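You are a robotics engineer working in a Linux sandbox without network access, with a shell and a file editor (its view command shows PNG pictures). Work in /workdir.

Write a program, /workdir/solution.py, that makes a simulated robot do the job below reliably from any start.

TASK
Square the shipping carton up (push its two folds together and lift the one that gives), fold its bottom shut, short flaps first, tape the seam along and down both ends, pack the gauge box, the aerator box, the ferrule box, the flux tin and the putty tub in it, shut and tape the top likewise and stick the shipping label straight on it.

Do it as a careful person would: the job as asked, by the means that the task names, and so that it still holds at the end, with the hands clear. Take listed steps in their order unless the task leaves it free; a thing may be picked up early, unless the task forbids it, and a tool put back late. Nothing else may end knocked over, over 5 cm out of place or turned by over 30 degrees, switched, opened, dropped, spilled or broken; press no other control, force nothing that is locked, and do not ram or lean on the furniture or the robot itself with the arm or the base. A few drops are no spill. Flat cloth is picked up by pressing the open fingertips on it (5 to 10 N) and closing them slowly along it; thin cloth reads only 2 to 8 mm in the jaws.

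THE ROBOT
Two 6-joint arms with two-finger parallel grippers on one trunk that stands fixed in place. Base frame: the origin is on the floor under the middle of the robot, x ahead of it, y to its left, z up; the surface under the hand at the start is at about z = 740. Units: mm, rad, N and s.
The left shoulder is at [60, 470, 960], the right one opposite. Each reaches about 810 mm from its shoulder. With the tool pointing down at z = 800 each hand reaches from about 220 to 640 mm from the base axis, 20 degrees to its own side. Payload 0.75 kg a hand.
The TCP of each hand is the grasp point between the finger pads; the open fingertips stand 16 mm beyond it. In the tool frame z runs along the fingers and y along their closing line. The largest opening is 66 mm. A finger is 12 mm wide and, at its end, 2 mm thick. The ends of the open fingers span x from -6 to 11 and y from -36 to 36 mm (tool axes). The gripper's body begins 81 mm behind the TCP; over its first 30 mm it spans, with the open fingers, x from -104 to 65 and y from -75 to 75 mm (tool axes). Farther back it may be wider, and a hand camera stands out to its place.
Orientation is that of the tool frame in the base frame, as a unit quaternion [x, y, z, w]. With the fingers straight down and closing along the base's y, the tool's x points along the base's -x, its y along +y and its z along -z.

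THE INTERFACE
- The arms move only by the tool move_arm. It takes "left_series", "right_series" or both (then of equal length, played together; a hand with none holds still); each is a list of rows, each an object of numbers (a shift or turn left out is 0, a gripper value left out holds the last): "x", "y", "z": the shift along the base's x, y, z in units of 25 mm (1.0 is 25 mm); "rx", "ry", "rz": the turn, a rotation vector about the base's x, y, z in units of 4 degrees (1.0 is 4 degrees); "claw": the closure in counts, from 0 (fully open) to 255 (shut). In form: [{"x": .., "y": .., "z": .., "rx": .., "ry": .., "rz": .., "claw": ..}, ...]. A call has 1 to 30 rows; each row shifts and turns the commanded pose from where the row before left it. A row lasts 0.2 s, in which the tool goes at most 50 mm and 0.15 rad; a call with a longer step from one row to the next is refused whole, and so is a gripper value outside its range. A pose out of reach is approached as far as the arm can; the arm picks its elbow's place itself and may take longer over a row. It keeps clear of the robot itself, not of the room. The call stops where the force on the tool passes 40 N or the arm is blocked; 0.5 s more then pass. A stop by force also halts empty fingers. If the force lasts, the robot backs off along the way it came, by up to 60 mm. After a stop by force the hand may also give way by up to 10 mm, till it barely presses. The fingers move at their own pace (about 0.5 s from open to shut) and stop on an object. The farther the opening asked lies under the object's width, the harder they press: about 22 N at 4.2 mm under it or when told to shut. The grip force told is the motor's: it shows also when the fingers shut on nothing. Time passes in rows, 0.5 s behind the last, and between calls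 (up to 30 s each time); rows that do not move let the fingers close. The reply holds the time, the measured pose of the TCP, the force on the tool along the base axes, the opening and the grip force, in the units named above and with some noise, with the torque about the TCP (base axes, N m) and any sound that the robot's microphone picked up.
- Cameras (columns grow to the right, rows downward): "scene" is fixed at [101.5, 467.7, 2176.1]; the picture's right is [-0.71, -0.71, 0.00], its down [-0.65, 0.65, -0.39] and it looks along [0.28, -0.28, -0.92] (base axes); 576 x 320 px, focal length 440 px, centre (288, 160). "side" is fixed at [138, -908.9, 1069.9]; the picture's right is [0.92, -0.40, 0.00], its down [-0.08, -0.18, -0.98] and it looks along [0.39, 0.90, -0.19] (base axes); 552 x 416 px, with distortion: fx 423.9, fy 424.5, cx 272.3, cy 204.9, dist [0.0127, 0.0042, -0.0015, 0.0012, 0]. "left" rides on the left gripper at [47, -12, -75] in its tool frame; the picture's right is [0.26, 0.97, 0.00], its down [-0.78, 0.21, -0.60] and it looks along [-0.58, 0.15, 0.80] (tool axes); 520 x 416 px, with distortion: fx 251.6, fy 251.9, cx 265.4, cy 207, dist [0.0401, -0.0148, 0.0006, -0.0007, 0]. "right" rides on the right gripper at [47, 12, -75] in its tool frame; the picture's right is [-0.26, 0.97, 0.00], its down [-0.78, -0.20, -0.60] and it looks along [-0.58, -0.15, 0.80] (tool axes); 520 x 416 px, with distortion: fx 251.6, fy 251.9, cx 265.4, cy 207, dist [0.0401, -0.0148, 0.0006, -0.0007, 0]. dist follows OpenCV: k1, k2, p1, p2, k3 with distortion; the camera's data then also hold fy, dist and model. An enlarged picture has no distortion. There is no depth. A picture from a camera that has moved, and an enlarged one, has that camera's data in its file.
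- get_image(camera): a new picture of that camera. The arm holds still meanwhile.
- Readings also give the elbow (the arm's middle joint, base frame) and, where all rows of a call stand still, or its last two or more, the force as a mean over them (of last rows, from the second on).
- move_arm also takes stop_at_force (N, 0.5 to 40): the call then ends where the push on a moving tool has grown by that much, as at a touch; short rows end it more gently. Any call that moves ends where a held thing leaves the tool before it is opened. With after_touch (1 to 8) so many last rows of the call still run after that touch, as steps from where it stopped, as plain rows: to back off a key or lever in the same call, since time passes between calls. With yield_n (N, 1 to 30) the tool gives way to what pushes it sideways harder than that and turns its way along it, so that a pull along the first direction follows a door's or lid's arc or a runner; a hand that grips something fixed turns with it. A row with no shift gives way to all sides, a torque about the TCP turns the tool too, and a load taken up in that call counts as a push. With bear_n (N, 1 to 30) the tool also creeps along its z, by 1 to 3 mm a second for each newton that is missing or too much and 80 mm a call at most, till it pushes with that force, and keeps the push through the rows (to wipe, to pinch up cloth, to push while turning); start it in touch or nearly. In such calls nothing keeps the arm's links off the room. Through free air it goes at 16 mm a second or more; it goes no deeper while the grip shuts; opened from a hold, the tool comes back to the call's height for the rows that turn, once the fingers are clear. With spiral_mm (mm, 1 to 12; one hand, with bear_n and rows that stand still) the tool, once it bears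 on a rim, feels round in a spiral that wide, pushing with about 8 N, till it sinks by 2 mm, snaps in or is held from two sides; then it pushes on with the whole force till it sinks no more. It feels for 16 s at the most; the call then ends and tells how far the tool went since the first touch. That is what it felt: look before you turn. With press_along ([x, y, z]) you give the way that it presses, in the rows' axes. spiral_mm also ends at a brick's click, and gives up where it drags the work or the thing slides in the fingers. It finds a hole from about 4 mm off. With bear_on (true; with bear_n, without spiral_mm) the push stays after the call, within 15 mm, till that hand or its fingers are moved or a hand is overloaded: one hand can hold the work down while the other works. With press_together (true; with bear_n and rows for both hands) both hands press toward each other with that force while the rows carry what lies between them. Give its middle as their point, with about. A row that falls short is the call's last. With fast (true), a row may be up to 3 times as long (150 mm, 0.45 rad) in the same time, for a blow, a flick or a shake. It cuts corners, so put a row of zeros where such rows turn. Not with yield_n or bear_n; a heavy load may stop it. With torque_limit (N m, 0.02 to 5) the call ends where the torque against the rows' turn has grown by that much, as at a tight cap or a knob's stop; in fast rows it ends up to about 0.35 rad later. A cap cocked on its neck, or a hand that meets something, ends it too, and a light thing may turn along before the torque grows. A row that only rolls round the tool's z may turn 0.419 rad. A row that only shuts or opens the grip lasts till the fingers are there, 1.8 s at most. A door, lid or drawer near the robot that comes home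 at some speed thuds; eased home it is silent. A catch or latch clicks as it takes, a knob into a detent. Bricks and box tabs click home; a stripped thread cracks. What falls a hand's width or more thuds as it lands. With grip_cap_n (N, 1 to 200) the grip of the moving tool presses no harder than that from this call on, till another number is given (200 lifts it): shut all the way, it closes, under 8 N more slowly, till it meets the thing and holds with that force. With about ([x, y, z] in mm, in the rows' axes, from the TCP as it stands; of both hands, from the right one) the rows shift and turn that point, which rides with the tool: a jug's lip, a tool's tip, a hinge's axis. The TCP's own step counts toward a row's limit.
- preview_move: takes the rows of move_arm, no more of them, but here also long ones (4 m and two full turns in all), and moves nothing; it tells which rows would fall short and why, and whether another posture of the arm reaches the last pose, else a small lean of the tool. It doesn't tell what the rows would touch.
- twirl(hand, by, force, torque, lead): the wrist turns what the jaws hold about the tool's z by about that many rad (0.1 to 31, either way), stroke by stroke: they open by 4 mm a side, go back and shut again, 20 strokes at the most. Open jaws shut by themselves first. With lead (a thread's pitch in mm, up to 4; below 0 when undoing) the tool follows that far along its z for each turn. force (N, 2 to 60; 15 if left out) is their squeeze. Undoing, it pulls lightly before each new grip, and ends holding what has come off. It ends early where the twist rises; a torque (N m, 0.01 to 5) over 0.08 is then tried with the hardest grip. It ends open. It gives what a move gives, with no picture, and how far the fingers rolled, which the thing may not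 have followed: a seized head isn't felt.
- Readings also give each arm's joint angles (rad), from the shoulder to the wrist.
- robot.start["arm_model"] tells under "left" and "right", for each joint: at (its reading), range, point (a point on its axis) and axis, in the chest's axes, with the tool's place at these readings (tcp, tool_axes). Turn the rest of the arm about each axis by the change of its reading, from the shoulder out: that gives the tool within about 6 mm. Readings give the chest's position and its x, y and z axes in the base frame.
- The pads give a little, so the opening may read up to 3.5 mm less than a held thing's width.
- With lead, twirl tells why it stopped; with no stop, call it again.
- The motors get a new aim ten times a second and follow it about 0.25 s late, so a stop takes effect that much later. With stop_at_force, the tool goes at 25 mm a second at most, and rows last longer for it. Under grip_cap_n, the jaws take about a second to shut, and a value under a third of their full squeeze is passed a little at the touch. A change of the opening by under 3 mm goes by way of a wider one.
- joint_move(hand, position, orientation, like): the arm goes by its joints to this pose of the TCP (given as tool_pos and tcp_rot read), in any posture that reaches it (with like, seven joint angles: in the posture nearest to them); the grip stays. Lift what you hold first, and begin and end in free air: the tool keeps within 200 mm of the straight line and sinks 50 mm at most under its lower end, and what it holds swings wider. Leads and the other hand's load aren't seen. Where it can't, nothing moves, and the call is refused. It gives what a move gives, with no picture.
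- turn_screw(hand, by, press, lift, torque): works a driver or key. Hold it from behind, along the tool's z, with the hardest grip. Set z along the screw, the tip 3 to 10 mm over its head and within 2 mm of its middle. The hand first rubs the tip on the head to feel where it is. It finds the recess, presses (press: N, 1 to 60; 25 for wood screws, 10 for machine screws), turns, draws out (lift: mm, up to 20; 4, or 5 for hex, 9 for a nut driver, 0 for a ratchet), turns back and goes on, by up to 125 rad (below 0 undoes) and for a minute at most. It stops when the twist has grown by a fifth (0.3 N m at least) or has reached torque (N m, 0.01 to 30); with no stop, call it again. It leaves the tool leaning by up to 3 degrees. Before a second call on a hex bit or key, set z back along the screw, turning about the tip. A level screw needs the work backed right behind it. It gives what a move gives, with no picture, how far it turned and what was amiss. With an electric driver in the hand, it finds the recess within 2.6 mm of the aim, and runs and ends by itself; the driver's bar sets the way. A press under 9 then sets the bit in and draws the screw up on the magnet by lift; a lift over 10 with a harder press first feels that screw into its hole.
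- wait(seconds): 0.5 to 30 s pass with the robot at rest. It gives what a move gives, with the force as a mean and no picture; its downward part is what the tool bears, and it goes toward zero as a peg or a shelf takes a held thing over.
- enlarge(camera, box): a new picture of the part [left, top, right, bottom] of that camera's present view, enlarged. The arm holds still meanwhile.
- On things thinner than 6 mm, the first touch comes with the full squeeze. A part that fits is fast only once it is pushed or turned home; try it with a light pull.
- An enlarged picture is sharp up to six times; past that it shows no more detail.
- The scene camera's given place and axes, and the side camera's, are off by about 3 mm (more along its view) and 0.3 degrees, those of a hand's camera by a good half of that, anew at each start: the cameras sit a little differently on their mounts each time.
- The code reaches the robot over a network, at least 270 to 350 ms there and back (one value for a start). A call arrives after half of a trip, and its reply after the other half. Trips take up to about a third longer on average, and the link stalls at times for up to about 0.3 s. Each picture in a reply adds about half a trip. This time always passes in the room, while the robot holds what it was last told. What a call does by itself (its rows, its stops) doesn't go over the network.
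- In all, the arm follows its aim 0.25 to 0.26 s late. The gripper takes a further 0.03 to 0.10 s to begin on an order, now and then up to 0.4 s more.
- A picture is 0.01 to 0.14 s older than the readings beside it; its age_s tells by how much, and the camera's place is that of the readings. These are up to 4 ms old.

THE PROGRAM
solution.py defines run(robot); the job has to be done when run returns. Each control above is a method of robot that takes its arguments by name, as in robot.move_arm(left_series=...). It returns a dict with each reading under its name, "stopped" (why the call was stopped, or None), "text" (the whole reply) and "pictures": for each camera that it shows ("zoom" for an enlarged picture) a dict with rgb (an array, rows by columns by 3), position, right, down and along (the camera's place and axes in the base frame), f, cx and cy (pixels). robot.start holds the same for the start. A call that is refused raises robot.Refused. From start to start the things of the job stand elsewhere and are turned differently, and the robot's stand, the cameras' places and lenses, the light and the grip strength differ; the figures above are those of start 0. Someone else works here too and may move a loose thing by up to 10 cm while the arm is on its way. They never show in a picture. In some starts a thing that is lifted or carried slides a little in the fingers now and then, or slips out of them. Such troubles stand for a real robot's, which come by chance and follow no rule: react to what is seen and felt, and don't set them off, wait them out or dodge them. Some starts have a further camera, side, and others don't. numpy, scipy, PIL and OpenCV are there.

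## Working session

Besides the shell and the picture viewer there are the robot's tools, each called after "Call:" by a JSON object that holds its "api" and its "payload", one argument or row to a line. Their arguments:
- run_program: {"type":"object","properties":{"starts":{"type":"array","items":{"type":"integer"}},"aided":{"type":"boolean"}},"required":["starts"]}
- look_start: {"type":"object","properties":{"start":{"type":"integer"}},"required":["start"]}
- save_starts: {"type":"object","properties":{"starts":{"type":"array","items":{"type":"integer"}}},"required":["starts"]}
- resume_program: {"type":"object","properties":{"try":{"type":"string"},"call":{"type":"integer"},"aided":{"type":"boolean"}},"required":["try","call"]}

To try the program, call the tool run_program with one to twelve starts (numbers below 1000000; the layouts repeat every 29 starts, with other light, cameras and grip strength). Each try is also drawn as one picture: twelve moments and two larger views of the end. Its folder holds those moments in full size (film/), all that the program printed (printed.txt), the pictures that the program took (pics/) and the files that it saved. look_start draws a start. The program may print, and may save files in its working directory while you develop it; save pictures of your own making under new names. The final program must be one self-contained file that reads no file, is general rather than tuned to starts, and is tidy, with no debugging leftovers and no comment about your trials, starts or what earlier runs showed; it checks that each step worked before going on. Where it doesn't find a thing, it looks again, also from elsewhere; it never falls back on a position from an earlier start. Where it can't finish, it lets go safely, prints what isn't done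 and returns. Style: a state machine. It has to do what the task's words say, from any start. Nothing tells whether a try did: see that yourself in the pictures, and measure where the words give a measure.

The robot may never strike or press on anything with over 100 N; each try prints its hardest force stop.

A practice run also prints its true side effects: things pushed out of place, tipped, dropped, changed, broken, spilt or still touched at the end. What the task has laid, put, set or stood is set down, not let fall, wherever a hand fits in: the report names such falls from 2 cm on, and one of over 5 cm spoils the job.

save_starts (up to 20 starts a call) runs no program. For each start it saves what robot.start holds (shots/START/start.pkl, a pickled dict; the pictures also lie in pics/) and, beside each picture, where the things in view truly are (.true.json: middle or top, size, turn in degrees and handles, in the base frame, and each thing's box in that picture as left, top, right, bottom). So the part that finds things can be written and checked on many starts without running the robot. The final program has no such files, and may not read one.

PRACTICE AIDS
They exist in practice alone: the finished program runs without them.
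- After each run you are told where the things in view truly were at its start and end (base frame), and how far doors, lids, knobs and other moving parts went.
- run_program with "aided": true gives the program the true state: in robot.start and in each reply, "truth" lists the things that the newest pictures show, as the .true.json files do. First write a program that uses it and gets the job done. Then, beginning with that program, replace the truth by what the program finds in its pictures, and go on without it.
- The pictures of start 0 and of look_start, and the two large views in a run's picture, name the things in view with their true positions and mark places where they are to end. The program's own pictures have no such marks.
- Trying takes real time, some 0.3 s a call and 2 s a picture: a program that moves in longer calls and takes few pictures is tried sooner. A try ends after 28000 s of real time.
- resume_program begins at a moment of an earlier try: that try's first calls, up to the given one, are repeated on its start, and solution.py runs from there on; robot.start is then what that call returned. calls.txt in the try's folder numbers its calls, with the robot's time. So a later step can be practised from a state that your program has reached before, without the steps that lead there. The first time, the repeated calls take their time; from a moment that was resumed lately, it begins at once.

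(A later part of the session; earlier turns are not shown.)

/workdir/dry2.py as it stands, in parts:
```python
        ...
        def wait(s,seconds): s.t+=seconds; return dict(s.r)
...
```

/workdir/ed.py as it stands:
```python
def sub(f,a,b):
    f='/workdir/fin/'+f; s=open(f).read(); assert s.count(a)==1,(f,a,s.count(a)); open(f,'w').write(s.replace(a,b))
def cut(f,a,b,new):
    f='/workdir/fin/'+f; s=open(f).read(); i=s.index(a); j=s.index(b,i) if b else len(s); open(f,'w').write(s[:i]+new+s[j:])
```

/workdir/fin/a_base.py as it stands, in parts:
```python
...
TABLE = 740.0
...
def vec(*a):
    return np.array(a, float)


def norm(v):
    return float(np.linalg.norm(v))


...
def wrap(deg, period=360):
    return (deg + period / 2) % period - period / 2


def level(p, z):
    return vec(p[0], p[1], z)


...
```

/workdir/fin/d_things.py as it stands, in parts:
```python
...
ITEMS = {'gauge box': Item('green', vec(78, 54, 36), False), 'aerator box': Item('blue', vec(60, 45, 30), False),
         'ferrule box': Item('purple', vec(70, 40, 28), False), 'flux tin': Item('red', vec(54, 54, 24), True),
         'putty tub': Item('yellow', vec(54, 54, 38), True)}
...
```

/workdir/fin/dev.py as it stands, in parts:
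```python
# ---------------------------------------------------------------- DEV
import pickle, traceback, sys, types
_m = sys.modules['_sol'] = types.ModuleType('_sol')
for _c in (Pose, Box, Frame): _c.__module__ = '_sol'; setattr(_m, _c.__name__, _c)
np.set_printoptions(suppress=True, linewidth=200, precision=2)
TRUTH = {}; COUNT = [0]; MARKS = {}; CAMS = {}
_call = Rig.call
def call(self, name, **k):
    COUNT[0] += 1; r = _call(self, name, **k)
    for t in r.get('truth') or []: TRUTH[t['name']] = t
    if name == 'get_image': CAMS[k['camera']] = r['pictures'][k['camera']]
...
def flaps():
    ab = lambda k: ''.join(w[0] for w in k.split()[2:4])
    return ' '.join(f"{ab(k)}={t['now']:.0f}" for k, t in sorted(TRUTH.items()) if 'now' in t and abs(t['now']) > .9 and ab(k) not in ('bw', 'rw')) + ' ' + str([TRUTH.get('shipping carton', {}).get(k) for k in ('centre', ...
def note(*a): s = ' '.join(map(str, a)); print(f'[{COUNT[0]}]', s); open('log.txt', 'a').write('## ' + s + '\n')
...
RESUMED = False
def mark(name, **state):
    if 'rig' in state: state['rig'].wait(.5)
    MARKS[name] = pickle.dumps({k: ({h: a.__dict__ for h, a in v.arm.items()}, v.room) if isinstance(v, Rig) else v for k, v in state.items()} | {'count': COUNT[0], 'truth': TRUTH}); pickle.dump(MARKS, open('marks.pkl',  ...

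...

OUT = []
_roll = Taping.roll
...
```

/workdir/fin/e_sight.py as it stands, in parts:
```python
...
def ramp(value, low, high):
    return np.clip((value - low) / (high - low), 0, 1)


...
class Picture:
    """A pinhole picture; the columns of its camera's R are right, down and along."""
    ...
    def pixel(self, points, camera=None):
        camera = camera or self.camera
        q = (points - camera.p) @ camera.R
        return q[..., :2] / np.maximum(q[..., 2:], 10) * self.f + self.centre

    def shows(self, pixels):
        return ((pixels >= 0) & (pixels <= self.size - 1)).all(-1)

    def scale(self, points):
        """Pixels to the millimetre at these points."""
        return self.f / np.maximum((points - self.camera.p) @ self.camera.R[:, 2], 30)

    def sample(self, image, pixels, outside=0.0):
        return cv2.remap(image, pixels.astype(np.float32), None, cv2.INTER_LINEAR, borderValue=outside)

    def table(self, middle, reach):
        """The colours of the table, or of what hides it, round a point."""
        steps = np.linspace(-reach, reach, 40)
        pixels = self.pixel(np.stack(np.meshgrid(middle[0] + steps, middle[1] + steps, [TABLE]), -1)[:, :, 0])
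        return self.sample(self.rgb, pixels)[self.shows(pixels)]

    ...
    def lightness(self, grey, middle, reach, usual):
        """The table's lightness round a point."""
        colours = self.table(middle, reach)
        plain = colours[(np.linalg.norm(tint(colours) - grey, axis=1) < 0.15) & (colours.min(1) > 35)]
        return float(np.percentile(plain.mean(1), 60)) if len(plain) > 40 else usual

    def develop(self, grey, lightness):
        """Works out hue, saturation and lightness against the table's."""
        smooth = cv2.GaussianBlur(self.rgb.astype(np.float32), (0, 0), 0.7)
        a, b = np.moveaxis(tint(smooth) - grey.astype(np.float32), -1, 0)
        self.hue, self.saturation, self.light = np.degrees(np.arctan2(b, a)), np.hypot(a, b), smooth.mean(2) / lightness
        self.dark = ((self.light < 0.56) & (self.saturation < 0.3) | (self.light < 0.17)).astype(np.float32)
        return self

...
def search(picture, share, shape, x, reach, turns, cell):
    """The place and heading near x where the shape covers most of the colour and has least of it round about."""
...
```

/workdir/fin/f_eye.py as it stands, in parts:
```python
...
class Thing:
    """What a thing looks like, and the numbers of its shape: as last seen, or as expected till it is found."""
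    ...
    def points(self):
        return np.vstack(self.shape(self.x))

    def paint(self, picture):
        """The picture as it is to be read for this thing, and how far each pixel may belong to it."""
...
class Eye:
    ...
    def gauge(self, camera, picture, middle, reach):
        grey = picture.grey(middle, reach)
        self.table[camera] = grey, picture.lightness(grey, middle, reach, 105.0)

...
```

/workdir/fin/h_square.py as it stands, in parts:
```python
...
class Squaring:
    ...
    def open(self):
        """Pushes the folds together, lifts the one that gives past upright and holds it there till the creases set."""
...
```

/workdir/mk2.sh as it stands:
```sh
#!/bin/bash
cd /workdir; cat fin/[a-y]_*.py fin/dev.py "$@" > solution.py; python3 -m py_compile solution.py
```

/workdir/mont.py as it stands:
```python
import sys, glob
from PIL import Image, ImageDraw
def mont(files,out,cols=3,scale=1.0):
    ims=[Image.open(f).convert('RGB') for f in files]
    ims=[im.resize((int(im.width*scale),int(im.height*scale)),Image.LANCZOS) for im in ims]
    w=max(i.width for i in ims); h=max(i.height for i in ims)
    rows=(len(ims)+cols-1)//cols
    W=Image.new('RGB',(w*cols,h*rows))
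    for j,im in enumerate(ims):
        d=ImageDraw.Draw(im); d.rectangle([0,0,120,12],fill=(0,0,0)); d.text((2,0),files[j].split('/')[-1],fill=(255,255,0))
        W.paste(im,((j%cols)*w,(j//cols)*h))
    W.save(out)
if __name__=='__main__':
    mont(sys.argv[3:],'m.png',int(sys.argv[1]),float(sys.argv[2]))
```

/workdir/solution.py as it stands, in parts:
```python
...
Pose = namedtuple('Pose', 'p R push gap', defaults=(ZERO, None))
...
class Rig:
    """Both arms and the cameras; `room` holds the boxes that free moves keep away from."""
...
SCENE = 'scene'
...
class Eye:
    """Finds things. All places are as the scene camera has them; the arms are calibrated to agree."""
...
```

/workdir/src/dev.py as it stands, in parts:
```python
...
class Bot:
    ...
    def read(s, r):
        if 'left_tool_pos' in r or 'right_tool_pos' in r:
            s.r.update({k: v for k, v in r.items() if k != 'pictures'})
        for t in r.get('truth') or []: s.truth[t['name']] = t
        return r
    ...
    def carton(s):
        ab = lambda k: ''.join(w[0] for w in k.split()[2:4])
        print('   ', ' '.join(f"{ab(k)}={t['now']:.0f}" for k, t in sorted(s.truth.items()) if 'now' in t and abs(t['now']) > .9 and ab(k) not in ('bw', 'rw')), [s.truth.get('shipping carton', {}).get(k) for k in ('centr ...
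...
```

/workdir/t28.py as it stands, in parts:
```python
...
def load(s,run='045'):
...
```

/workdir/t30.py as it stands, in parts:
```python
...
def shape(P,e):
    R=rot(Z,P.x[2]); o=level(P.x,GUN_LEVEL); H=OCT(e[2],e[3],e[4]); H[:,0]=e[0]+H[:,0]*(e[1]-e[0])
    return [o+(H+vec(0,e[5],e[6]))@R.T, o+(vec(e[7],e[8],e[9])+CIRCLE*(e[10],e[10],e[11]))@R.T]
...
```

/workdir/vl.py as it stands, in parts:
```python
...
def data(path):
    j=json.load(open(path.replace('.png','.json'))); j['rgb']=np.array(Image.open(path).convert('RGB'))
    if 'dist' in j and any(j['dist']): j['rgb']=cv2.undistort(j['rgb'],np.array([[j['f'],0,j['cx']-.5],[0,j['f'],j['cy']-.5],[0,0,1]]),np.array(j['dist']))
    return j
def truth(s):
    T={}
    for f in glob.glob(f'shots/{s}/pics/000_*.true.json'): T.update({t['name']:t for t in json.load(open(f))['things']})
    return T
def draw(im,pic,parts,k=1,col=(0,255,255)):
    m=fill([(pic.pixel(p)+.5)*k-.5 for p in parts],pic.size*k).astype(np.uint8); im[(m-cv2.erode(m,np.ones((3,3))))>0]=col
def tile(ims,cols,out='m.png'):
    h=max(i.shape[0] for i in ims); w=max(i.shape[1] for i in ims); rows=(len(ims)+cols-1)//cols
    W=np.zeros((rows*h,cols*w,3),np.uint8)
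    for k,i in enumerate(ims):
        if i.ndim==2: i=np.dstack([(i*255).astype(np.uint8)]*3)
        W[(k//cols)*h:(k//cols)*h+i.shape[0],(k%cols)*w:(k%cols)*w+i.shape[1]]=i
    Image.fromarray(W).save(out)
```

```bash
cd /workdir && python3 - <<'E'
from ed import *
cut('dev.py',"_m = sys.modules","np.set_printoptions",'''_m = sys.modules['_sol'] = types.ModuleType('_sol')
class Made:
    def __init__(s, name, *a): s.name, s.a = name, a
    def __call__(s, x): return FACT[s.name](*s.a)(x)
FACT = {'standing_carton': standing_carton, 'solid': solid}
def standing_carton(*a): return Made('standing_carton', *a)
def solid(*a): return Made('solid', *a)
''')
cut('dev.py',"def mark(name","OUT = []",'''def register():
    for n, c in list(globals().items()):
        if isinstance(c, (type, types.FunctionType)) and c.__name__ == n and c.__module__ in (__name__, Rig.__module__, Pose.__module__, None, 'builtins') and n != 'register': c.__module__ = '_sol'; setattr(_m, n, c)
def mark(name, job):
    rig = job.rig; rig.wait(.5); robot, rig.robot = rig.robot, None
    for p in job.eye.lens.values(): p.rgb = p.rgb[:1, :1]
    MARKS[f'{name}@{COUNT[0]}'] = pickle.dumps((job, COUNT[0], TRUTH)); rig.robot = robot; pickle.dump(MARKS, open('marks.pkl', 'wb')); open('log.txt', 'a').write(f'## MARK {name}@{COUNT[0]}\\n')
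def resume(robot, run, name):
    global RESUMED
    RESUMED = True; job, COUNT[0], T = pickle.loads(pickle.load(open(f'/workdir/runs/{run}/marks.pkl', 'rb'))[name]); TRUTH.update(T); job.rig.robot = robot
    if 'left_tool_pos' not in robot.start: robot.start = robot.wait(seconds=.5); COUNT[0] += 1
    for a in job.rig.arm.values(): a.read(robot.start)
    return job
def watch(*states):
    for name in states:
        def step(self, f=getattr(Job, name), name=name):
            mark(name, self); t0 = time.process_time()
            try: r = f(self)
            except Trouble as e: note('TROUBLE', name, e, flaps()); raise
            note(name, '>', r, f'cpu{time.process_time() - t0:.0f}', self.carton.x.round().astype(int).tolist(), flaps()); return r
        setattr(Job, name, step)
_spot = Eye.spot
def spot(self, name, picture, reach, anew=False):
    r = _spot(self, name, picture, reach, anew); t = TRUTH.get({'carton': 'shipping carton', 'label': 'shipping label'}.get(name, name), {})
    open('log.txt', 'a').write(f"## spot {name} {r} {self.things[name].x.round(1)} true {t.get('centre')} {t.get('yaw')}\\n"); return r
Eye.spot = spot
_match = Eye.match
_fit = fit
def fit(*a, **k):
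    r = _fit(*a, **k); open('log.txt', 'a').write(f"## fit {r.x.round(1)} match {r.match:.2f} seen {r.seen:.2f}\\n"); return r
''')
sub('dev.py','import pickle, traceback, sys, types','import pickle, traceback, sys, types, time')
E
cat > exp/full.py <<'E'
register()
watch('survey','calibrate','clear','slide','square','stand','place','fold','tape','turn','splay','pack','carry','label')
def run(robot):
    job = Job(robot)
    try: job.run()
    except Trouble: pass
    finally: note('; '.join(OUT))
E
./mk2.sh exp/full.py && python3 - <<'E'
import pickle,sys
sys.argv=['x']
ns={'__name__':'solution'}
exec(open('/workdir/solution.py').read(),ns)
class R: start=pickle.load(open('/workdir/shots/15/start.pkl','rb'))
j=ns['Job'](R()); j.rig.robot=None
print(len(pickle.dumps(j))); pickle.loads(pickle.dumps(j))
E
rm -f log.txt
(python3 dry2.py $(seq 1 14) > dryA.txt 2>&1; python3 dry2.py $(seq 16 28) > dryB.txt 2>&1) &
```

```text
2548730
```

Call:
{"api": "run_program", "payload": {
  "starts": [15,0],
  "aided": true
}}

```text
start 15: the program ran to its end; ended at 288 s after 116 calls; force stops 0; side effects: none; picture: runs/046_start15/film.png
truly, at the start (base frame, mm): shipping carton middle [488.0, -7.0, 742.0], turned -87.0 degrees; gauge box middle [335.0, 358.0, 758.0], turned 168.0 degrees; shipping carton inside top [443.0, -10.0, 828.0], turned -87.0 degrees; aerator box middle [601.0, 275.0, 755.0], turned -17.0 degrees; ferrule box middle [498.0, 234.0, 754.0], turned 122.0 degrees; flux tin middle [503.0, 367.0, 752.0], turned -37.0 degrees; putty tub middle [379.0, 246.0, 759.0], turned 8.0 degrees; shipping label middle [698.0, -391.0, 815.0], turned -83.0 degrees; shipping carton front bottom flap middle [394.0, -12.0, 742.0], turned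 to 0.0 degrees (shut 90.0, open 0.0); shipping carton left bottom flap middle [396.0, 23.0, 749.0], turned to 0.0 degrees (shut 90.0, open 0.0); shipping carton back bottom flap middle [402.0, -182.0, 752.0], turned to 0.0 degrees (shut 90.0, open 0.0); shipping carton left wall middle [486.0, 28.0, 749.0], turned to 2.0 degrees (shut 90.0, open 0.0); shipping carton right bottom flap middle [408.0, -217.0, 745.0], turned to -0.0 degrees (shut 90.0, open 0.0); shipping carton back wall middle [496.0, -177.0, 752.0], turned to 178.0 degrees (shut 90.0, open 0.0); shipping carton right wall middle [498.0, -212.0, 745.0], turned to 2.0 degrees (shut 90.0, open 0.0); shipping carton left top flap middle [576.0, 32.0, 749.0], turned to 0.0 degrees (shut 90.0, open 0.0)
truly, at the end (base frame, mm): shipping carton middle [488.0, -7.0, 742.0], turned -87.0 degrees; gauge box middle [335.0, 358.0, 758.0], turned 168.0 degrees; shipping carton inside top [443.0, -10.0, 828.0], turned -87.0 degrees; aerator box middle [601.0, 275.0, 755.0], turned -17.0 degrees; ferrule box middle [498.0, 234.0, 754.0], turned 122.0 degrees; flux tin middle [503.0, 367.0, 752.0], turned -37.0 degrees; putty tub middle [379.0, 246.0, 759.0], turned 8.0 degrees; shipping label middle [698.0, -391.0, 815.0], turned -83.0 degrees; red tape gun middle [444.0, -491.0, 769.0], turned 10.0 degrees; shipping carton right bottom flap middle [408.0, -217.0, 745.0], turned to -0.0 degrees (shut 90.0, open 0.0); shipping carton back bottom flap middle [402.0, -182.0, 752.0], turned to 0.0 degrees (shut 90.0, open 0.0); shipping carton right wall middle [498.0, -212.0, 745.0], turned to 2.0 degrees (shut 90.0, open 0.0); shipping carton back wall middle [496.0, -177.0, 752.0], turned to 178.0 degrees (shut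 90.0, open 0.0)
truly, parts that move: shipping carton front bottom flap turns from 90 (shut) to 0 (open) degrees: 0 at the start, 0 to 0 on the way, 0 at the end; shipping carton left bottom flap turns from 90 (shut) to 0 (open) degrees: 0 at the start, 0 to 0 on the way, 0 at the end; shipping carton back bottom flap turns from 90 (shut) to 0 (open) degrees: 0 at the start, 0 to 0 on the way, 0 at the end; shipping carton left wall turns from 90 (shut) to 0 (open) degrees: 2 at the start, 2 to 2 on the way, 2 at the end; shipping carton right bottom flap turns from 90 (shut) to 0 (open) degrees: -0 at the start, -0 to -0 on the way, -0 at the end; shipping carton back wall turns from 90 (shut) to 0 (open) degrees: 178 at the start, 178 to 178 on the way, 178 at the end; shipping carton right wall turns from 90 (shut) to 0 (open) degrees: 2 at the start, 2 to 2 on the way, 2 at the end; shipping carton left top flap turns from 90 (shut) to 0 (open) degrees: 0 at the start, 0 to 0 on the way, 0 at the end
[13] survey > calibrate cpu3 [487, -8, -87, 2] lw=2 [[488.0, -7.0, 742.0], -87.0, 0]
[116] TROUBLE calibrate the signboard is nowhere to be seen lw=2 [[488.0, -7.0, 742.0], -87.0, 0]
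[116]

start 0: the program ran to its end; ended at 288 s after 116 calls; force stops 0; side effects: none; picture: runs/046_start0/film.png
truly, at the start (base frame, mm): shipping carton middle [379.0, 128.0, 742.0], turned -83.0 degrees; gauge box middle [425.0, 324.0, 758.0], turned -163.0 degrees; shipping carton inside top [335.0, 122.0, 828.0], turned -83.0 degrees; aerator box middle [404.0, 440.0, 755.0], turned 118.0 degrees; ferrule box middle [682.0, 135.0, 754.0], turned -167.0 degrees; flux tin middle [520.0, 387.0, 752.0], turned -3.0 degrees; putty tub middle [704.0, 331.0, 759.0], turned 142.0 degrees; shipping label middle [733.0, -315.0, 815.0], turned -121.0 degrees; shipping carton left wall middle [375.0, 163.0, 749.0], turned to 2.0 degrees (shut 90.0, open 0.0); shipping carton left top flap middle [464.0, 174.0, 749.0], turned to 0.0 degrees (shut 90.0, open 0.0); shipping carton left bottom flap middle [285.0, 152.0, 749.0], turned to 0.0 degrees (shut 90.0, open 0.0); shipping carton front top flap middle [472.0, 139.0, 742.0], turned to 0.0 degrees (shut 90.0, open 0.0); shipping carton back bottom flap middle [306.0, -52.0, 752.0], turned to 0.0 degrees (shut 90.0, open 0.0); shipping carton front bottom flap middle [286.0, 117.0, 742.0], turned to 0.0 degrees (shut 90.0, open 0.0); shipping carton right bottom flap middle [314.0, -87.0, 745.0], turned to -0.0 degrees (shut 90.0, open 0.0); shipping carton back wall middle [399.0, -41.0, 752.0], turned to 178.0 degrees (shut 90.0, open 0.0)
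truly, at the end (base frame, mm): shipping carton middle [379.0, 128.0, 742.0], turned -83.0 degrees; gauge box middle [425.0, 324.0, 758.0], turned -163.0 degrees; shipping carton inside top [335.0, 122.0, 828.0], turned -83.0 degrees; aerator box middle [404.0, 440.0, 755.0], turned 118.0 degrees; ferrule box middle [682.0, 135.0, 754.0], turned -167.0 degrees; flux tin middle [520.0, 387.0, 752.0], turned -3.0 degrees; putty tub middle [704.0, 331.0, 759.0], turned 142.0 degrees; shipping label middle [733.0, -315.0, 815.0], turned -121.0 degrees; shipping carton left bottom flap middle [285.0, 152.0, 749.0], turned to 0.0 degrees (shut 90.0, open 0.0); shipping carton left wall middle [375.0, 163.0, 749.0], turned to 2.0 degrees (shut 90.0, open 0.0); red tape gun middle [494.0, -441.0, 769.0], turned 10.0 degrees; shipping carton front bottom flap middle [286.0, 117.0, 742.0], turned to 0.0 degrees (shut 90.0, open 0.0); shipping carton right bottom flap middle [314.0, -87.0, 745.0], turned to -0.0 degrees (shut 90.0, open 0.0); shipping carton left top flap middle [464.0, 174.0, 749.0], turned to 0.0 degrees (shut 90.0, open 0.0); shipping carton back bottom flap middle [306.0, -52.0, 752.0], turned to 0.0 degrees (shut 90.0, open 0.0); shipping carton front top flap middle [472.0, 139.0, 742.0], turned to 0.0 degrees (shut 90.0, open 0.0)
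truly, parts that move: shipping carton left wall turns from 90 (shut) to 0 (open) degrees: 2 at the start, 2 to 2 on the way, 2 at the end; shipping carton left top flap turns from 90 (shut) to 0 (open) degrees: 0 at the start, 0 to 0 on the way, 0 at the end; shipping carton left bottom flap turns from 90 (shut) to 0 (open) degrees: 0 at the start, 0 to 0 on the way, 0 at the end; shipping carton front top flap turns from 90 (shut) to 0 (open) degrees: 0 at the start, 0 to 0 on the way, 0 at the end; shipping carton back bottom flap turns from 90 (shut) to 0 (open) degrees: 0 at the start, 0 to 0 on the way, 0 at the end; shipping carton front bottom flap turns from 90 (shut) to 0 (open) degrees: 0 at the start, 0 to 0 on the way, 0 at the end; shipping carton right bottom flap turns from 90 (shut) to 0 (open) degrees: -0 at the start, -0 to -0 on the way, -0 at the end; shipping carton back wall turns from 90 (shut) to 0 (open) degrees: 178 at the start, 178 to 178 on the way, 178 at the end
[13] survey > calibrate cpu2 [385, 127, -83, 2] lw=2 [[379.0, 128.0, 742.0], -83.0, 0]
[116] TROUBLE calibrate the ferrule box is nowhere to be seen lw=2 [[379.0, 128.0, 742.0], -83.0, 0]
[116]
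```

```bash
cd /workdir; grep '##' runs/046_start15/log.txt | head -30; echo; grep '##' runs/046_start0/log.txt | head -30; python3 mont.py 2 1 runs/046_start15/pics/00[1-9]*.png runs/046_start0/pics/00[1-6]*.png; ls runs/046_start15/pics | head -12; cat dryA.txt
```

```text
## MARK survey@1
## fit [373.8 -91.3  10.9] match 0.10 seen 1.00
## spot signboard False [700.   0.   0.] true None None
## fit [ 353.5 -527.7   10.2] match 0.81 seen 0.97
## spot gun True [ 353.5 -527.7   10.2] true None None
## fit [487.3  -8.2 -87.4   2.2] match 0.92 seen 1.00
## spot carton True [487.3  -8.2 -87.4   2.2] true [488.0, -7.0, 742.0] -87.0
## fit [ 698.6 -393.2    7. ] match 1.00 seen 1.00
## spot label True [ 698.6 -393.2    7. ] true [698.0, -391.0, 815.0] -83.0
## fit [332.5 359.1 168.7] match 0.99 seen 0.94
## spot gauge box True [332.5 359.1 168.7] true [335.0, 358.0, 758.0] 168.0
## fit [600.8 277.5 162.8] match 0.76 seen 1.00
## spot aerator box True [600.8 277.5 162.8] true [601.0, 275.0, 755.0] -17.0
## fit [496.6 235.1 122.7] match 0.97 seen 1.00
## spot ferrule box True [496.6 235.1 122.7] true [498.0, 234.0, 754.0] 122.0
## fit [502.4 368.8  -0. ] match 1.00 seen 1.00
## spot flux tin True [502.4 368.8  -0. ] true [503.0, 367.0, 752.0] -37.0
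## fit [378.5 248.1   0. ] match 1.00 seen 1.00
## spot putty tub True [378.5 248.1   0. ] true [379.0, 246.0, 759.0] 8.0
## fit [487.4  -7.9 -87.4   2.4] match 0.86 seen 1.00
## spot carton True [487.4  -7.9 -87.4   2.4] true [488.0, -7.0, 742.0] -87.0
## fit [ 353.4 -527.7   10.3] match 0.87 seen 0.80
## spot gun True [ 353.4 -527.7   10.3] true None None
## fit [ 698.8 -393.2    6.9] match 0.99 seen 1.00
## spot label True [ 698.8 -393.2    6.9] true [698.0, -391.0, 815.0] -83.0
## fit [332.4 358.9 168.4] match 1.00 seen 0.84
## spot gauge box True [332.4 358.9 168.4] true [335.0, 358.0, 758.0] 168.0
## fit [600.5 276.6 163.1] match 0.78 seen 0.99
## spot aerator box True [600.5 276.6 163.1] true [601.0, 275.0, 755.0] -17.0
## fit [496.3 235.1 122.6] match 1.00 seen 0.89

## MARK survey@1
## fit [776.7  74.7  -1.2] match 0.96 seen 1.00
## spot signboard True [776.7  74.7  -1.2] true None None
## fit [ 409.7 -475.8   10.5] match 0.68 seen 0.99
## spot gun True [ 409.7 -475.8   10.5] true None None
## fit [384.9 127.1 -83.7   2.2] match 0.77 seen 0.98
## spot carton True [384.9 127.1 -83.7   2.2] true [379.0, 128.0, 742.0] -83.0
## fit [ 739.  -317.9  -31.6] match 1.00 seen 1.00
## spot label True [ 739.  -317.9  -31.6] true [733.0, -315.0, 815.0] -121.0
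## fit [433.3 322.2  15.3] match 0.71 seen 0.99
## spot gauge box True [433.3 322.2  15.3] true [425.0, 324.0, 758.0] -163.0
## fit [410.4 439.1 117.7] match 0.97 seen 1.00
## spot aerator box True [410.4 439.1 117.7] true [404.0, 440.0, 755.0] 118.0
## fit [688.7 135.2  13.2] match 0.59 seen 0.97
## spot ferrule box False [480. 230.   0.] true [682.0, 135.0, 754.0] -167.0
## fit [528.  385.9   0. ] match 1.00 seen 1.00
## spot flux tin True [528.  385.9   0. ] true [520.0, 387.0, 752.0] -3.0
## fit [712.7 329.4   0. ] match 0.90 seen 1.00
## spot putty tub True [712.7 329.4   0. ] true [704.0, 331.0, 759.0] 142.0
## fit [385.5 127.4 -83.4   2.3] match 0.95 seen 0.97
## spot carton True [385.5 127.4 -83.4   2.3] true [379.0, 128.0, 742.0] -83.0
## fit [775.1  74.9  -1. ] match 0.75 seen 1.00
## spot signboard True [775.1  74.9  -1. ] true None None
## fit [ 409.5 -476.1    9.9] match 0.89 seen 0.82
## spot gun True [ 409.5 -476.1    9.9] true None None
## fit [ 739.  -317.8  -31.4] match 1.00 seen 1.00
## spot label True [ 739.  -317.8  -31.4] true [733.0, -315.0, 815.0] -121.0
## fit [432.2 323.2  16.9] match 0.79 seen 0.81
## spot gauge box True [432.2 323.2  16.9] true [425.0, 324.0, 758.0] -163.0
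## fit [410.1 439.5 117.8] match 1.00 seen 0.96
000_left.json
000_left.png
000_right.json
000_right.png
000_scene.json
000_scene.png
000_side.json
000_side.png
005_zoom.json
005_zoom.png
006_zoom.json
006_zoom.png
1 t227 pu[493, 322] ae[409, 322] TROUBLE clear: there is no room to set the flux tin down | calibrate(swingl=-0.43) clear(l:table=-7)
2 t213 ga[580, 349] pu[580, 253] TROUBLE clear: there is no room to set the ferrule box down | clear(l:table=-8)
3 t169 ga[593, 447] TROUBLE clear: no hand can get at the ferrule box | clear(l:table=-9)
4 t1262 ga[482, 413] ae[470, 317] fe[542, 293] site[480, -10, -90] | calibrate(swingl=-0.47) clear(l:table=-9) square(r:gun=1) stand(l:trunk=-0) tape(r:table=-41) turn(swingr=-0.04) pack(l:table=-2) tape2(r:table=-41)
5 t1251 ae[363, 373] fe[519, 373] pu[591, 373] ga[579, 277] site[480, -10, -90] | clear(l:table=-8) stand(l:trunk=-0) tape(r:table=-41) turn(swingr=-0.04) pack(l:table=-1) tape2(r:table=-41)
6 t149 TROUBLE clear: no hand can get at the ferrule box |
7 t191 fe[569, 370] TROUBLE clear: no hand can get at the aerator box | clear(liml=-0.00 l:table=-6)
8 t1233 ga[569, 368] fe[497, 308] fl[425, 296] pu[569, 272] site[480, 20, -90] | clear(l:table=-14) square(l:ferru=1) stand(l:trunk=-0) tape(r:table=-41) turn(swingr=-0.04) pack(l:table=-1) tape2(r:table=-41)
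9 t1244 fe[580, 334] ga[436, 334] fl[580, 262] site[480, -40, -90] | clear(l:table=-14 r:table=-2) stand(l:trunk=-0) tape(r:table=-41) turn(swingr=-0.04) pack(l:table=-1) tape2(r:table=-41)
10 t1203 fe[547, 380] ae[619, 380] pu[583, 296] site[480, 20, -90] | clear(l:table=-8) stand(l:trunk=-0) tape(r:table=-41) turn(swingr=-0.04) pack(l:table=-1) tape2(r:table=-41)
11 t1225 ga[528, 361] pu[612, 361] fl[588, 277] site[480, -10, -90] | clear(l:table=-15) stand(l:trunk=-0) tape(r:table=-41) turn(swingr=-0.04) pack(l:table=-1) tape2(r:table=-41)
12 t1244 ga[581, 367] pu[437, 367] fe[581, 259] ae[521, 367] site[480, -40, -90] | calibrate(swingl=-1.04) clear(l:table=-9) stand(l:trunk=-0) tape(r:table=-41) turn(swingr=-0.04) pack(l:table=-7) tape2(r:table=-41)
13 t324 ga[361, 457] fe[553, 373] pu[589, 457] site[480, -40, -97] TROUBLE stand: the right arm has no good way to do the next move | clear(l:table=-8)
14 t379 fl[414, 382] ae[582, 382] ga[342, 298] fe[570, 286] site[435, -40, -97] TROUBLE stand: the right arm has no good way to do the next move | calibrate(swingl=-1.34) clear(l:table=-14)
```

```bash
cd /workdir && grep '##' runs/046_start15/log.txt | tail -24; echo; grep '##' runs/046_start0/log.txt | tail -24; ls runs/046_start0/pics/*.png | xargs -n1 basename | tr '\n' ' '; python3 mont.py 2 1 runs/046_start15/pics/00[56]*.png runs/046_start0/pics/00[56]*.png
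```

```text
## fit [479.9 -13.4 -86.3   2.4] match 0.33 seen 0.39
## fit [447.4   8.8 -85.7   3.1] match 0.56 seen 0.38
## fit [354.2 -79.    2.8] match 0.29 seen 1.00
## spot signboard False [700.   0.   0.] true None None
## fit [354.2 -79.    2.8] match 0.29 seen 1.00
## spot signboard False [700.   0.   0.] true None None
## fit [820. -85.  32.] match 0.00 seen 0.00
## spot signboard False [ 620. -150.    0.] true None None
## fit [720.9  -9.9  38.4] match 0.10 seen 0.80
## spot signboard False [620. 150.   0.] true None None
## fit [ 491.2 -180.2   36.1] match 0.02 seen 0.46
## spot signboard False [ 400. -150.    0.] true None None
## fit [222.   91.1 -30.8] match 0.00 seen 0.00
## spot signboard False [400. 150.   0.] true None None
## fit [617.3 252.5 -12.7] match 0.23 seen 0.37
## spot signboard False [620. 400.   0.] true None None
## fit [ 556.5 -700.6    6. ] match 0.00 seen 0.00
## spot signboard False [ 620. -450.    0.] true None None
## fit [306.1 222.1   1.8] match 0.07 seen 0.33
## spot signboard False [400. 400.   0.] true None None
## fit [ 350.9 -242.3   19.4] match 0.14 seen 0.43
## spot signboard False [ 400. -450.    0.] true None None
## TROUBLE calibrate the signboard is nowhere to be seen lw=2 [[488.0, -7.0, 742.0], -87.0, 0]
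## 

## fit [384.3 121.6 -80.9   2.2] match 0.40 seen 0.62
## fit [378.  117.7 -79.7   2.3] match 0.39 seen 0.60
## fit [690.9 130.9   4.1] match 0.43 seen 0.99
## spot ferrule box False [480. 230.   0.] true [682.0, 135.0, 754.0] -167.0
## fit [688.8 135.4  13.5] match 0.50 seen 1.00
## spot ferrule box False [480. 230.   0.] true [682.0, 135.0, 754.0] -167.0
## fit [202. -48.   0.] match 0.00 seen 0.00
## spot ferrule box False [400. 150.   0.] true [682.0, 135.0, 754.0] -167.0
## fit [691.2 129.2   5.2] match 0.47 seen 0.84
## spot ferrule box False [620. 150.   0.] true [682.0, 135.0, 754.0] -167.0
## fit [202. 202.   0.] match 0.00 seen 0.00
## spot ferrule box False [400. 400.   0.] true [682.0, 135.0, 754.0] -167.0
## fit [488. 202.   0.] match 0.00 seen 0.00
## spot ferrule box False [620. 400.   0.] true [682.0, 135.0, 754.0] -167.0
## fit [ 250. -291.    0.] match 0.00 seen 0.00
## spot ferrule box False [ 400. -150.    0.] true [682.0, 135.0, 754.0] -167.0
## fit [ 719. -270.  150.] match 0.00 seen 0.00
## spot ferrule box False [ 620. -150.    0.] true [682.0, 135.0, 754.0] -167.0
## fit [ 220. -648.    0.] match 0.00 seen 0.00
## spot ferrule box False [ 400. -450.    0.] true [682.0, 135.0, 754.0] -167.0
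## fit [ 461. -648.    0.] match 0.00 seen 0.00
## spot ferrule box False [ 620. -450.    0.] true [682.0, 135.0, 754.0] -167.0
## TROUBLE calibrate the ferrule box is nowhere to be seen lw=2 [[379.0, 128.0, 742.0], -83.0, 0]
## 
000_left.png 000_right.png 000_scene.png 000_side.png 006_zoom.png 007_zoom.png 008_zoom.png 009_zoom.png 010_zoom.png 011_zoom.png 012_zoom.png 013_zoom.png 015_zoom.png 016_zoom.png 018_zoom.png 022_zoom.png 028_zoom.png 033_zoom.png 039_zoom.png 043_zoom.png 049_zoom.png 055_zoom.png 061_zoom.png 064_zoom.png 065_zoom.png 069_zoom.png 075_zoom.png 080_zoom.png 084_zoom.png 088_zoom.png 093_zoom.png 098_zoom.png 103_zoom.png 106_zoom.png 107_zoom.png 110_zoom.png 114_zoom.png 118_zoom.png 123_zoom.png 127_zoom.png 132_zoom.png 137_zoom.png 141_zoom.png 146_zoom.png 
```

View /workdir/m.png

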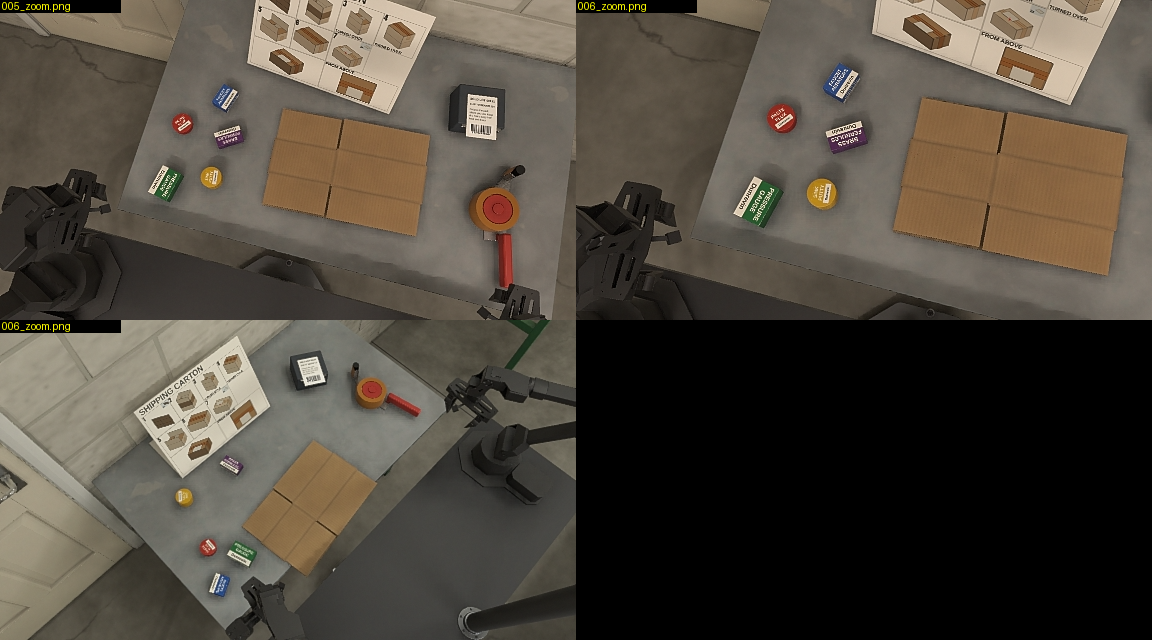

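```bash
cd /workdir && cat > t33.py <<'E'
from vl import *
def eye_for(run):
    st=pickle.load(open(f'shots/{run.split("start")[1]}/start.pkl','rb'))
    class R: start=st
    return Eye(Rig(R()))
def load(eye,run,n,cam=SCENE,middle=(500,100),reach=250):
    p=Picture(data(f'runs/{run}/pics/{n:03d}_zoom.png'))
    if cam not in eye.table: eye.gauge(cam,p,vec(*middle),reach)
    g,u=eye.table[cam]; return p.develop(g,min(max(p.lightness(g,vec(*middle),reach,u),.7*u),1.15*u))
def show(p,thing,x,k=4,m=45):
    pp,sh=thing.paint(p); c=p.pixel(np.vstack(thing.shape(x)).mean(0)); m=int(m*p.scale(level(x,TABLE)))+4
    ims=[]
    for im in (p.rgb,np.dstack([(sh*255).astype(np.uint8),(sh*255).astype(np.uint8),(np.maximum(sh,pp.dark*.6)*255).astype(np.uint8)])):
        big=cv2.resize(im,None,fx=k,fy=k,interpolation=cv2.INTER_CUBIC); draw(big,p,thing.shape(x),k)
        a=np.maximum((c-m)*k,0).astype(int); ims.append(cv2.resize(big[a[1]:a[1]+2*m*k,a[0]:a[0]+2*m*k],(240,240),interpolation=cv2.INTER_AREA))
    return ims
if __name__=='__main__':
    run='046_start0'; eye=eye_for(run); t=eye.things['ferrule box']; ims=[]
    for n,cam in((7,SCENE),(106,SCENE),(114,LEFT),(16,SCENE)):
        p=load(eye,run,n,cam,(650,150),150); t.x[:]=688,135,13; ims+=show(p,t,t.x,m=60)
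    t=eye.things['gauge box']; t.x[:]=432,323,17; ims+=show(load(eye,run,7),t,t.x,m=60)
    run='046_start15'; eye=eye_for(run); t=eye.things['aerator box']; t.x[:]=600.5,276.6,163; ims+=show(load(eye,run,6),t,t.x,m=60)
    tile(ims,4)
E
python3 t33.py; cat dryB.txt
```

```text
16 t326 fl[566, 375] fe[626, 459] pu[470, 399] site[480, -40, -97] TROUBLE stand: the right arm has no good way to do the next move | clear(l:table=-15)
17 t295 fe[507, 392] site[450, 80, -97] TROUBLE stand: the right arm has no good way to do the next move | clear(l:table=-6)
18 t1197 ga[515, 361] fl[347, 313] site[480, -10, -90] | calibrate(liml=-0.38 swingl=-1.84) clear(l:table=-14) square(r:gun=3) stand(l:trunk=-0) tape(r:table=-41) turn(swingr=-0.04) pack(l:table=-1) tape2(r:table=-41)
19 t1205 ga[599, 375] pu[407, 375] fe[575, 267] site[480, -40, -90] | clear(l:table=-9) stand(l:trunk=-0) tape(r:table=-41) turn(swingr=-0.04) pack(l:table=-2) tape2(r:table=-41)
20 t1207 ga[391, 383] pu[583, 371] fe[571, 275] site[480, -10, -90] | clear(l:table=-8) stand(l:trunk=-0) tape(r:table=-41) turn(swingr=-0.04) pack(l:table=-1) tape2(r:table=-41)
21 t1188 ga[480, 399] pu[300, 363] site[480, -10, -90] | clear(l:table=-8) stand(l:trunk=-0) tape(r:table=-41) turn(swingr=-0.04) pack(l:table=-1) tape2(r:table=-41)
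22 t1229 ga[510, 375] fl[570, 459] pu[594, 375] site[480, -10, -90] | clear(l:table=-14) stand(l:trunk=-0) tape(r:table=-41) turn(swingr=-0.04) pack(l:table=-1) tape2(r:table=-41)
23 t331 ga[525, 446] pu[585, 362] fe[513, 338] site[450, 20, -97] TROUBLE stand: the right arm has no good way to do the next move | clear(l:table=-8)
24 t231 ga[506, 298] fl[422, 298] pu[338, 298] TROUBLE clear: there is no room to set the aerator box down | clear(l:table=-14)
25 t1219 ga[590, 362] fe[338, 386] site[480, -10, -90] | calibrate(swingr=-0.57) clear(l:table=-8) square(r:gun=3) stand(l:trunk=-0) tape(r:table=-41) turn(swingr=-0.04) pack(l:table=-1) tape2(r:table=-41)
JUMP calibrate
26 t269 ga[579, 391] pu[315, 427] site[443, 22, -84] TROUBLE stand: the right arm has no good way to do the next move | calibrate(liml=-2.77 swingl=-2.54) clear(l:table=-9)
27 t351 ae[567, 450] ga[447, 402] fe[495, 522] site[480, 50, -97] TROUBLE stand: the right arm has no good way to do the next move | clear(liml=-0.01 l:table=-8)
28 t287 fl[354, 485] site[450, 80, -97] TROUBLE stand: the right arm has no good way to do the next move | clear(l:table=-14) square(r:gun=2)
```

View /workdir/m.png

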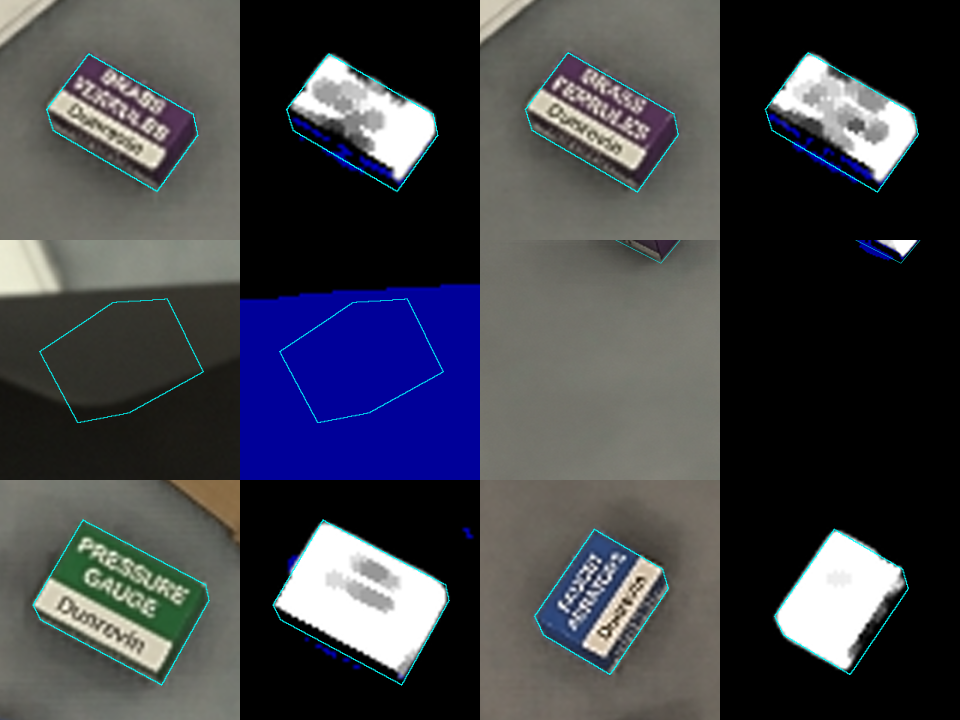

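```bash
cd /workdir && cat > t34.py <<'E'
from t33 import *
def paint2(lo,hi):
  def paint(self, picture):
    share, scale = picture.share(*self.colours), min(float(picture.scale(self.points().mean(0))), 2.5)
    disc = lambda radius: cv2.getStructuringElement(cv2.MORPH_ELLIPSE, (2 * math.ceil(radius * scale) + 1,) * 2)
    near = cv2.dilate(cv2.morphologyEx(share, cv2.MORPH_OPEN, disc(1)), disc(30))
    share = np.minimum(share + near * (picture.share('white')+ramp(picture.light,hi,lo)), 1).astype(np.float32)
    return picture, cv2.morphologyEx(share, cv2.MORPH_CLOSE, disc(2.5))
  return paint
old=Thing.paint
cases=[]
for run,ns in (('046_start0',(7,106,107,11,12,13,15,16)),('046_start15',(6,10,11,12,13,15))):
    eye=eye_for(run); T=truth(int(run.split('start')[1]))
    for n in ns:
        try: p=load(eye,run,n,SCENE,(520,270),200)
        except Exception as e: continue
        for nm in ('gauge box','aerator box','ferrule box'):
            if p.shows(p.pixel(np.array(T[nm]['centre']))): cases.append((eye,p,nm,T[nm],(6.5,-.5) if run.endswith('t0') else (-1,1.5)))
for S in range(0,29,2):
    eye=eye_for(f'start{S}'); T=truth(S); d=pickle.load(open(f'shots/{S}/start.pkl','rb'))['pictures']['scene']
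    p=Picture(d).develop(*eye.table[SCENE])
    for nm in ('gauge box','aerator box','ferrule box'):
        if nm in T: cases.append((eye,p,nm,T[nm],None))
for lab,f in (('old',old),*[(k,paint2(*k)) for k in ((.45,.58),(.5,.65),(.58,.72))]):
    Thing.paint=f; R=[]
    for eye,p,nm,t,off in cases:
        th=eye.things[nm]; th.x[:]=*t['centre'][:2],t['yaw']+4
        pp,sh=th.paint(p); mk,x=search(pp,sh,th.shape,th.x,30,range(-24,25,4),3); r=fit(pp,sh,th.shape,x,th.spread,(7.5,6,4,3))
        R.append([mk,r.match,r.seen,norm(r.x[:2]-t['centre'][:2]-off) if off else np.nan,abs(wrap(r.x[2]-t['yaw'],180))])
    R=np.array(R); z=~np.isnan(R[:,3]); np.set_printoptions(precision=2)
    print(lab,'zoom',z.sum(),R[z].mean(0),R[z].min(0)[:3],R[z].max(0)[3:],'raw',R[~z].mean(0),np.percentile(R[~z],10,axis=0)[:3],R[~z].max(0)[4])
E
python3 t34.py
```

```text
old zoom 20 [0.78 0.82 0.89 1.39 0.68] [0.31 0.4  0.36] [5.94 3.72] raw [0.59 0.68 0.79  nan 2.53] [0.22 0.37 0.34] 20.0
(0.45, 0.58) zoom 20 [0.81 0.82 0.88 1.33 0.84] [0.35 0.44 0.33] [4.97 3.62] raw [0.65 0.69 0.8   nan 4.31] [0.44 0.41 0.36] 26.50482746894815
(0.5, 0.65) zoom 20 [0.82 0.79 0.88 1.15 0.78] [0.39 0.33 0.5 ] [5.06 2.85] raw [0.65 0.68 0.79  nan 5.05] [0.44 0.37 0.38] 34.25652823711755
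(0.58, 0.72) zoom 20 [0.83 0.7  0.86 1.2  0.58] [0.42 0.43 0.55] [6.85 4.26] raw [0.64 0.63 0.79  nan 5.29] [0.44 0.33 0.39] 35.838248612862515
```

```bash
cd /workdir && grep -c joint_move runs/046*/log.txt; grep -h '!!' runs/046*/log.txt | sort | uniq -c; cat > t35.py <<'E'
from vl import *
import sys
ims=[]
for S in map(int,sys.argv[1:]):
    st=pickle.load(open(f'shots/{S}/start.pkl','rb')); p=Picture(st['pictures']['scene']); T=truth(S)
    xs=np.arange(950,150,-2.); ys=np.arange(620,-620,-2.)
    g=np.stack(np.meshgrid(xs,ys,[TABLE],indexing='ij'),-1)[:,:,0]; im=p.sample(p.rgb,p.pixel(g)).copy()
    cv2.circle(im,(75,445),289,(0,255,255),1); cv2.line(im,(167,0),(167,400),(0,255,255),1); cv2.putText(im,str(S),(5,20),0,.7,(255,255,0),2)
    ims.append(im); print(S,[(n[:2],np.array(T[n]['centre'][:2]).astype(int).tolist(),T[n]['yaw']) for n in ITEMS if n in T])
tile(ims,2)
E
python3 t35.py 1 2 24 3 6 7
```

```text
runs/046_start0/log.txt:2
runs/046_start15/log.txt:3
      1    !! left hand out of reach, approached as far as the arm can: row 13 (row 13: joint 6 at its end (1 is at the shoulder); short by 22.0 mm and 0.052 rad)
      1    !! left hand out of reach, approached as far as the arm can: row 19 (row 19: the arm can't take that pose from this posture; short by 4.0 mm and 0.017 rad)
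      1    !! left hand out of reach, approached as far as the arm can: row 7 (row 7: joint 6 at its end (1 is at the shoulder); short by 11.0 mm and 0.052 rad)
      1    !! right hand out of reach, approached as far as the arm can: row 13 (row 13: joint 6 at its end (1 is at the shoulder); short by 13.0 mm and 0.035 rad)
      1    !! right hand out of reach, approached as far as the arm can: row 9 (row 9: joint 6 at its end (1 is at the shoulder); short by 3.0 mm and 0.035 rad)
1 [('ga', [580, 297], -95.0), ('ae', [397, 50], -95.0), ('fe', [575, 39], 124.0), ('fl', [665, 182], 111.0), ('pu', [486, 147], 10.0)]
2 [('ga', [388, 145], 128.0), ('ae', [390, 324], 160.0), ('fe', [617, 134], -163.0), ('fl', [497, 313], -87.0), ('pu', [528, 186], -20.0)]
24 [('ga', [338, 273], -63.0), ('ae', [615, 56], -94.0), ('fe', [587, 252], -86.0), ('fl', [400, 158], -120.0), ('pu', [670, 161], 61.0)]
3 [('ga', [454, 269], -134.0), ('ae', [305, 434], 174.0), ('fe', [653, 153], 51.0), ('fl', [407, 416], 152.0), ('pu', [514, 388], 75.0)]
6 [('ga', [303, 319], -156.0), ('ae', [304, 497], 56.0), ('fe', [638, 124], -123.0), ('fl', [430, 446], 71.0), ('pu', [513, 296], 10.0)]
7 [('ga', [387, 424], 47.0), ('ae', [664, 185], -111.0), ('fe', [496, 188], 176.0), ('fl', [501, 453], 144.0), ('pu', [329, 314], 79.0)]
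```

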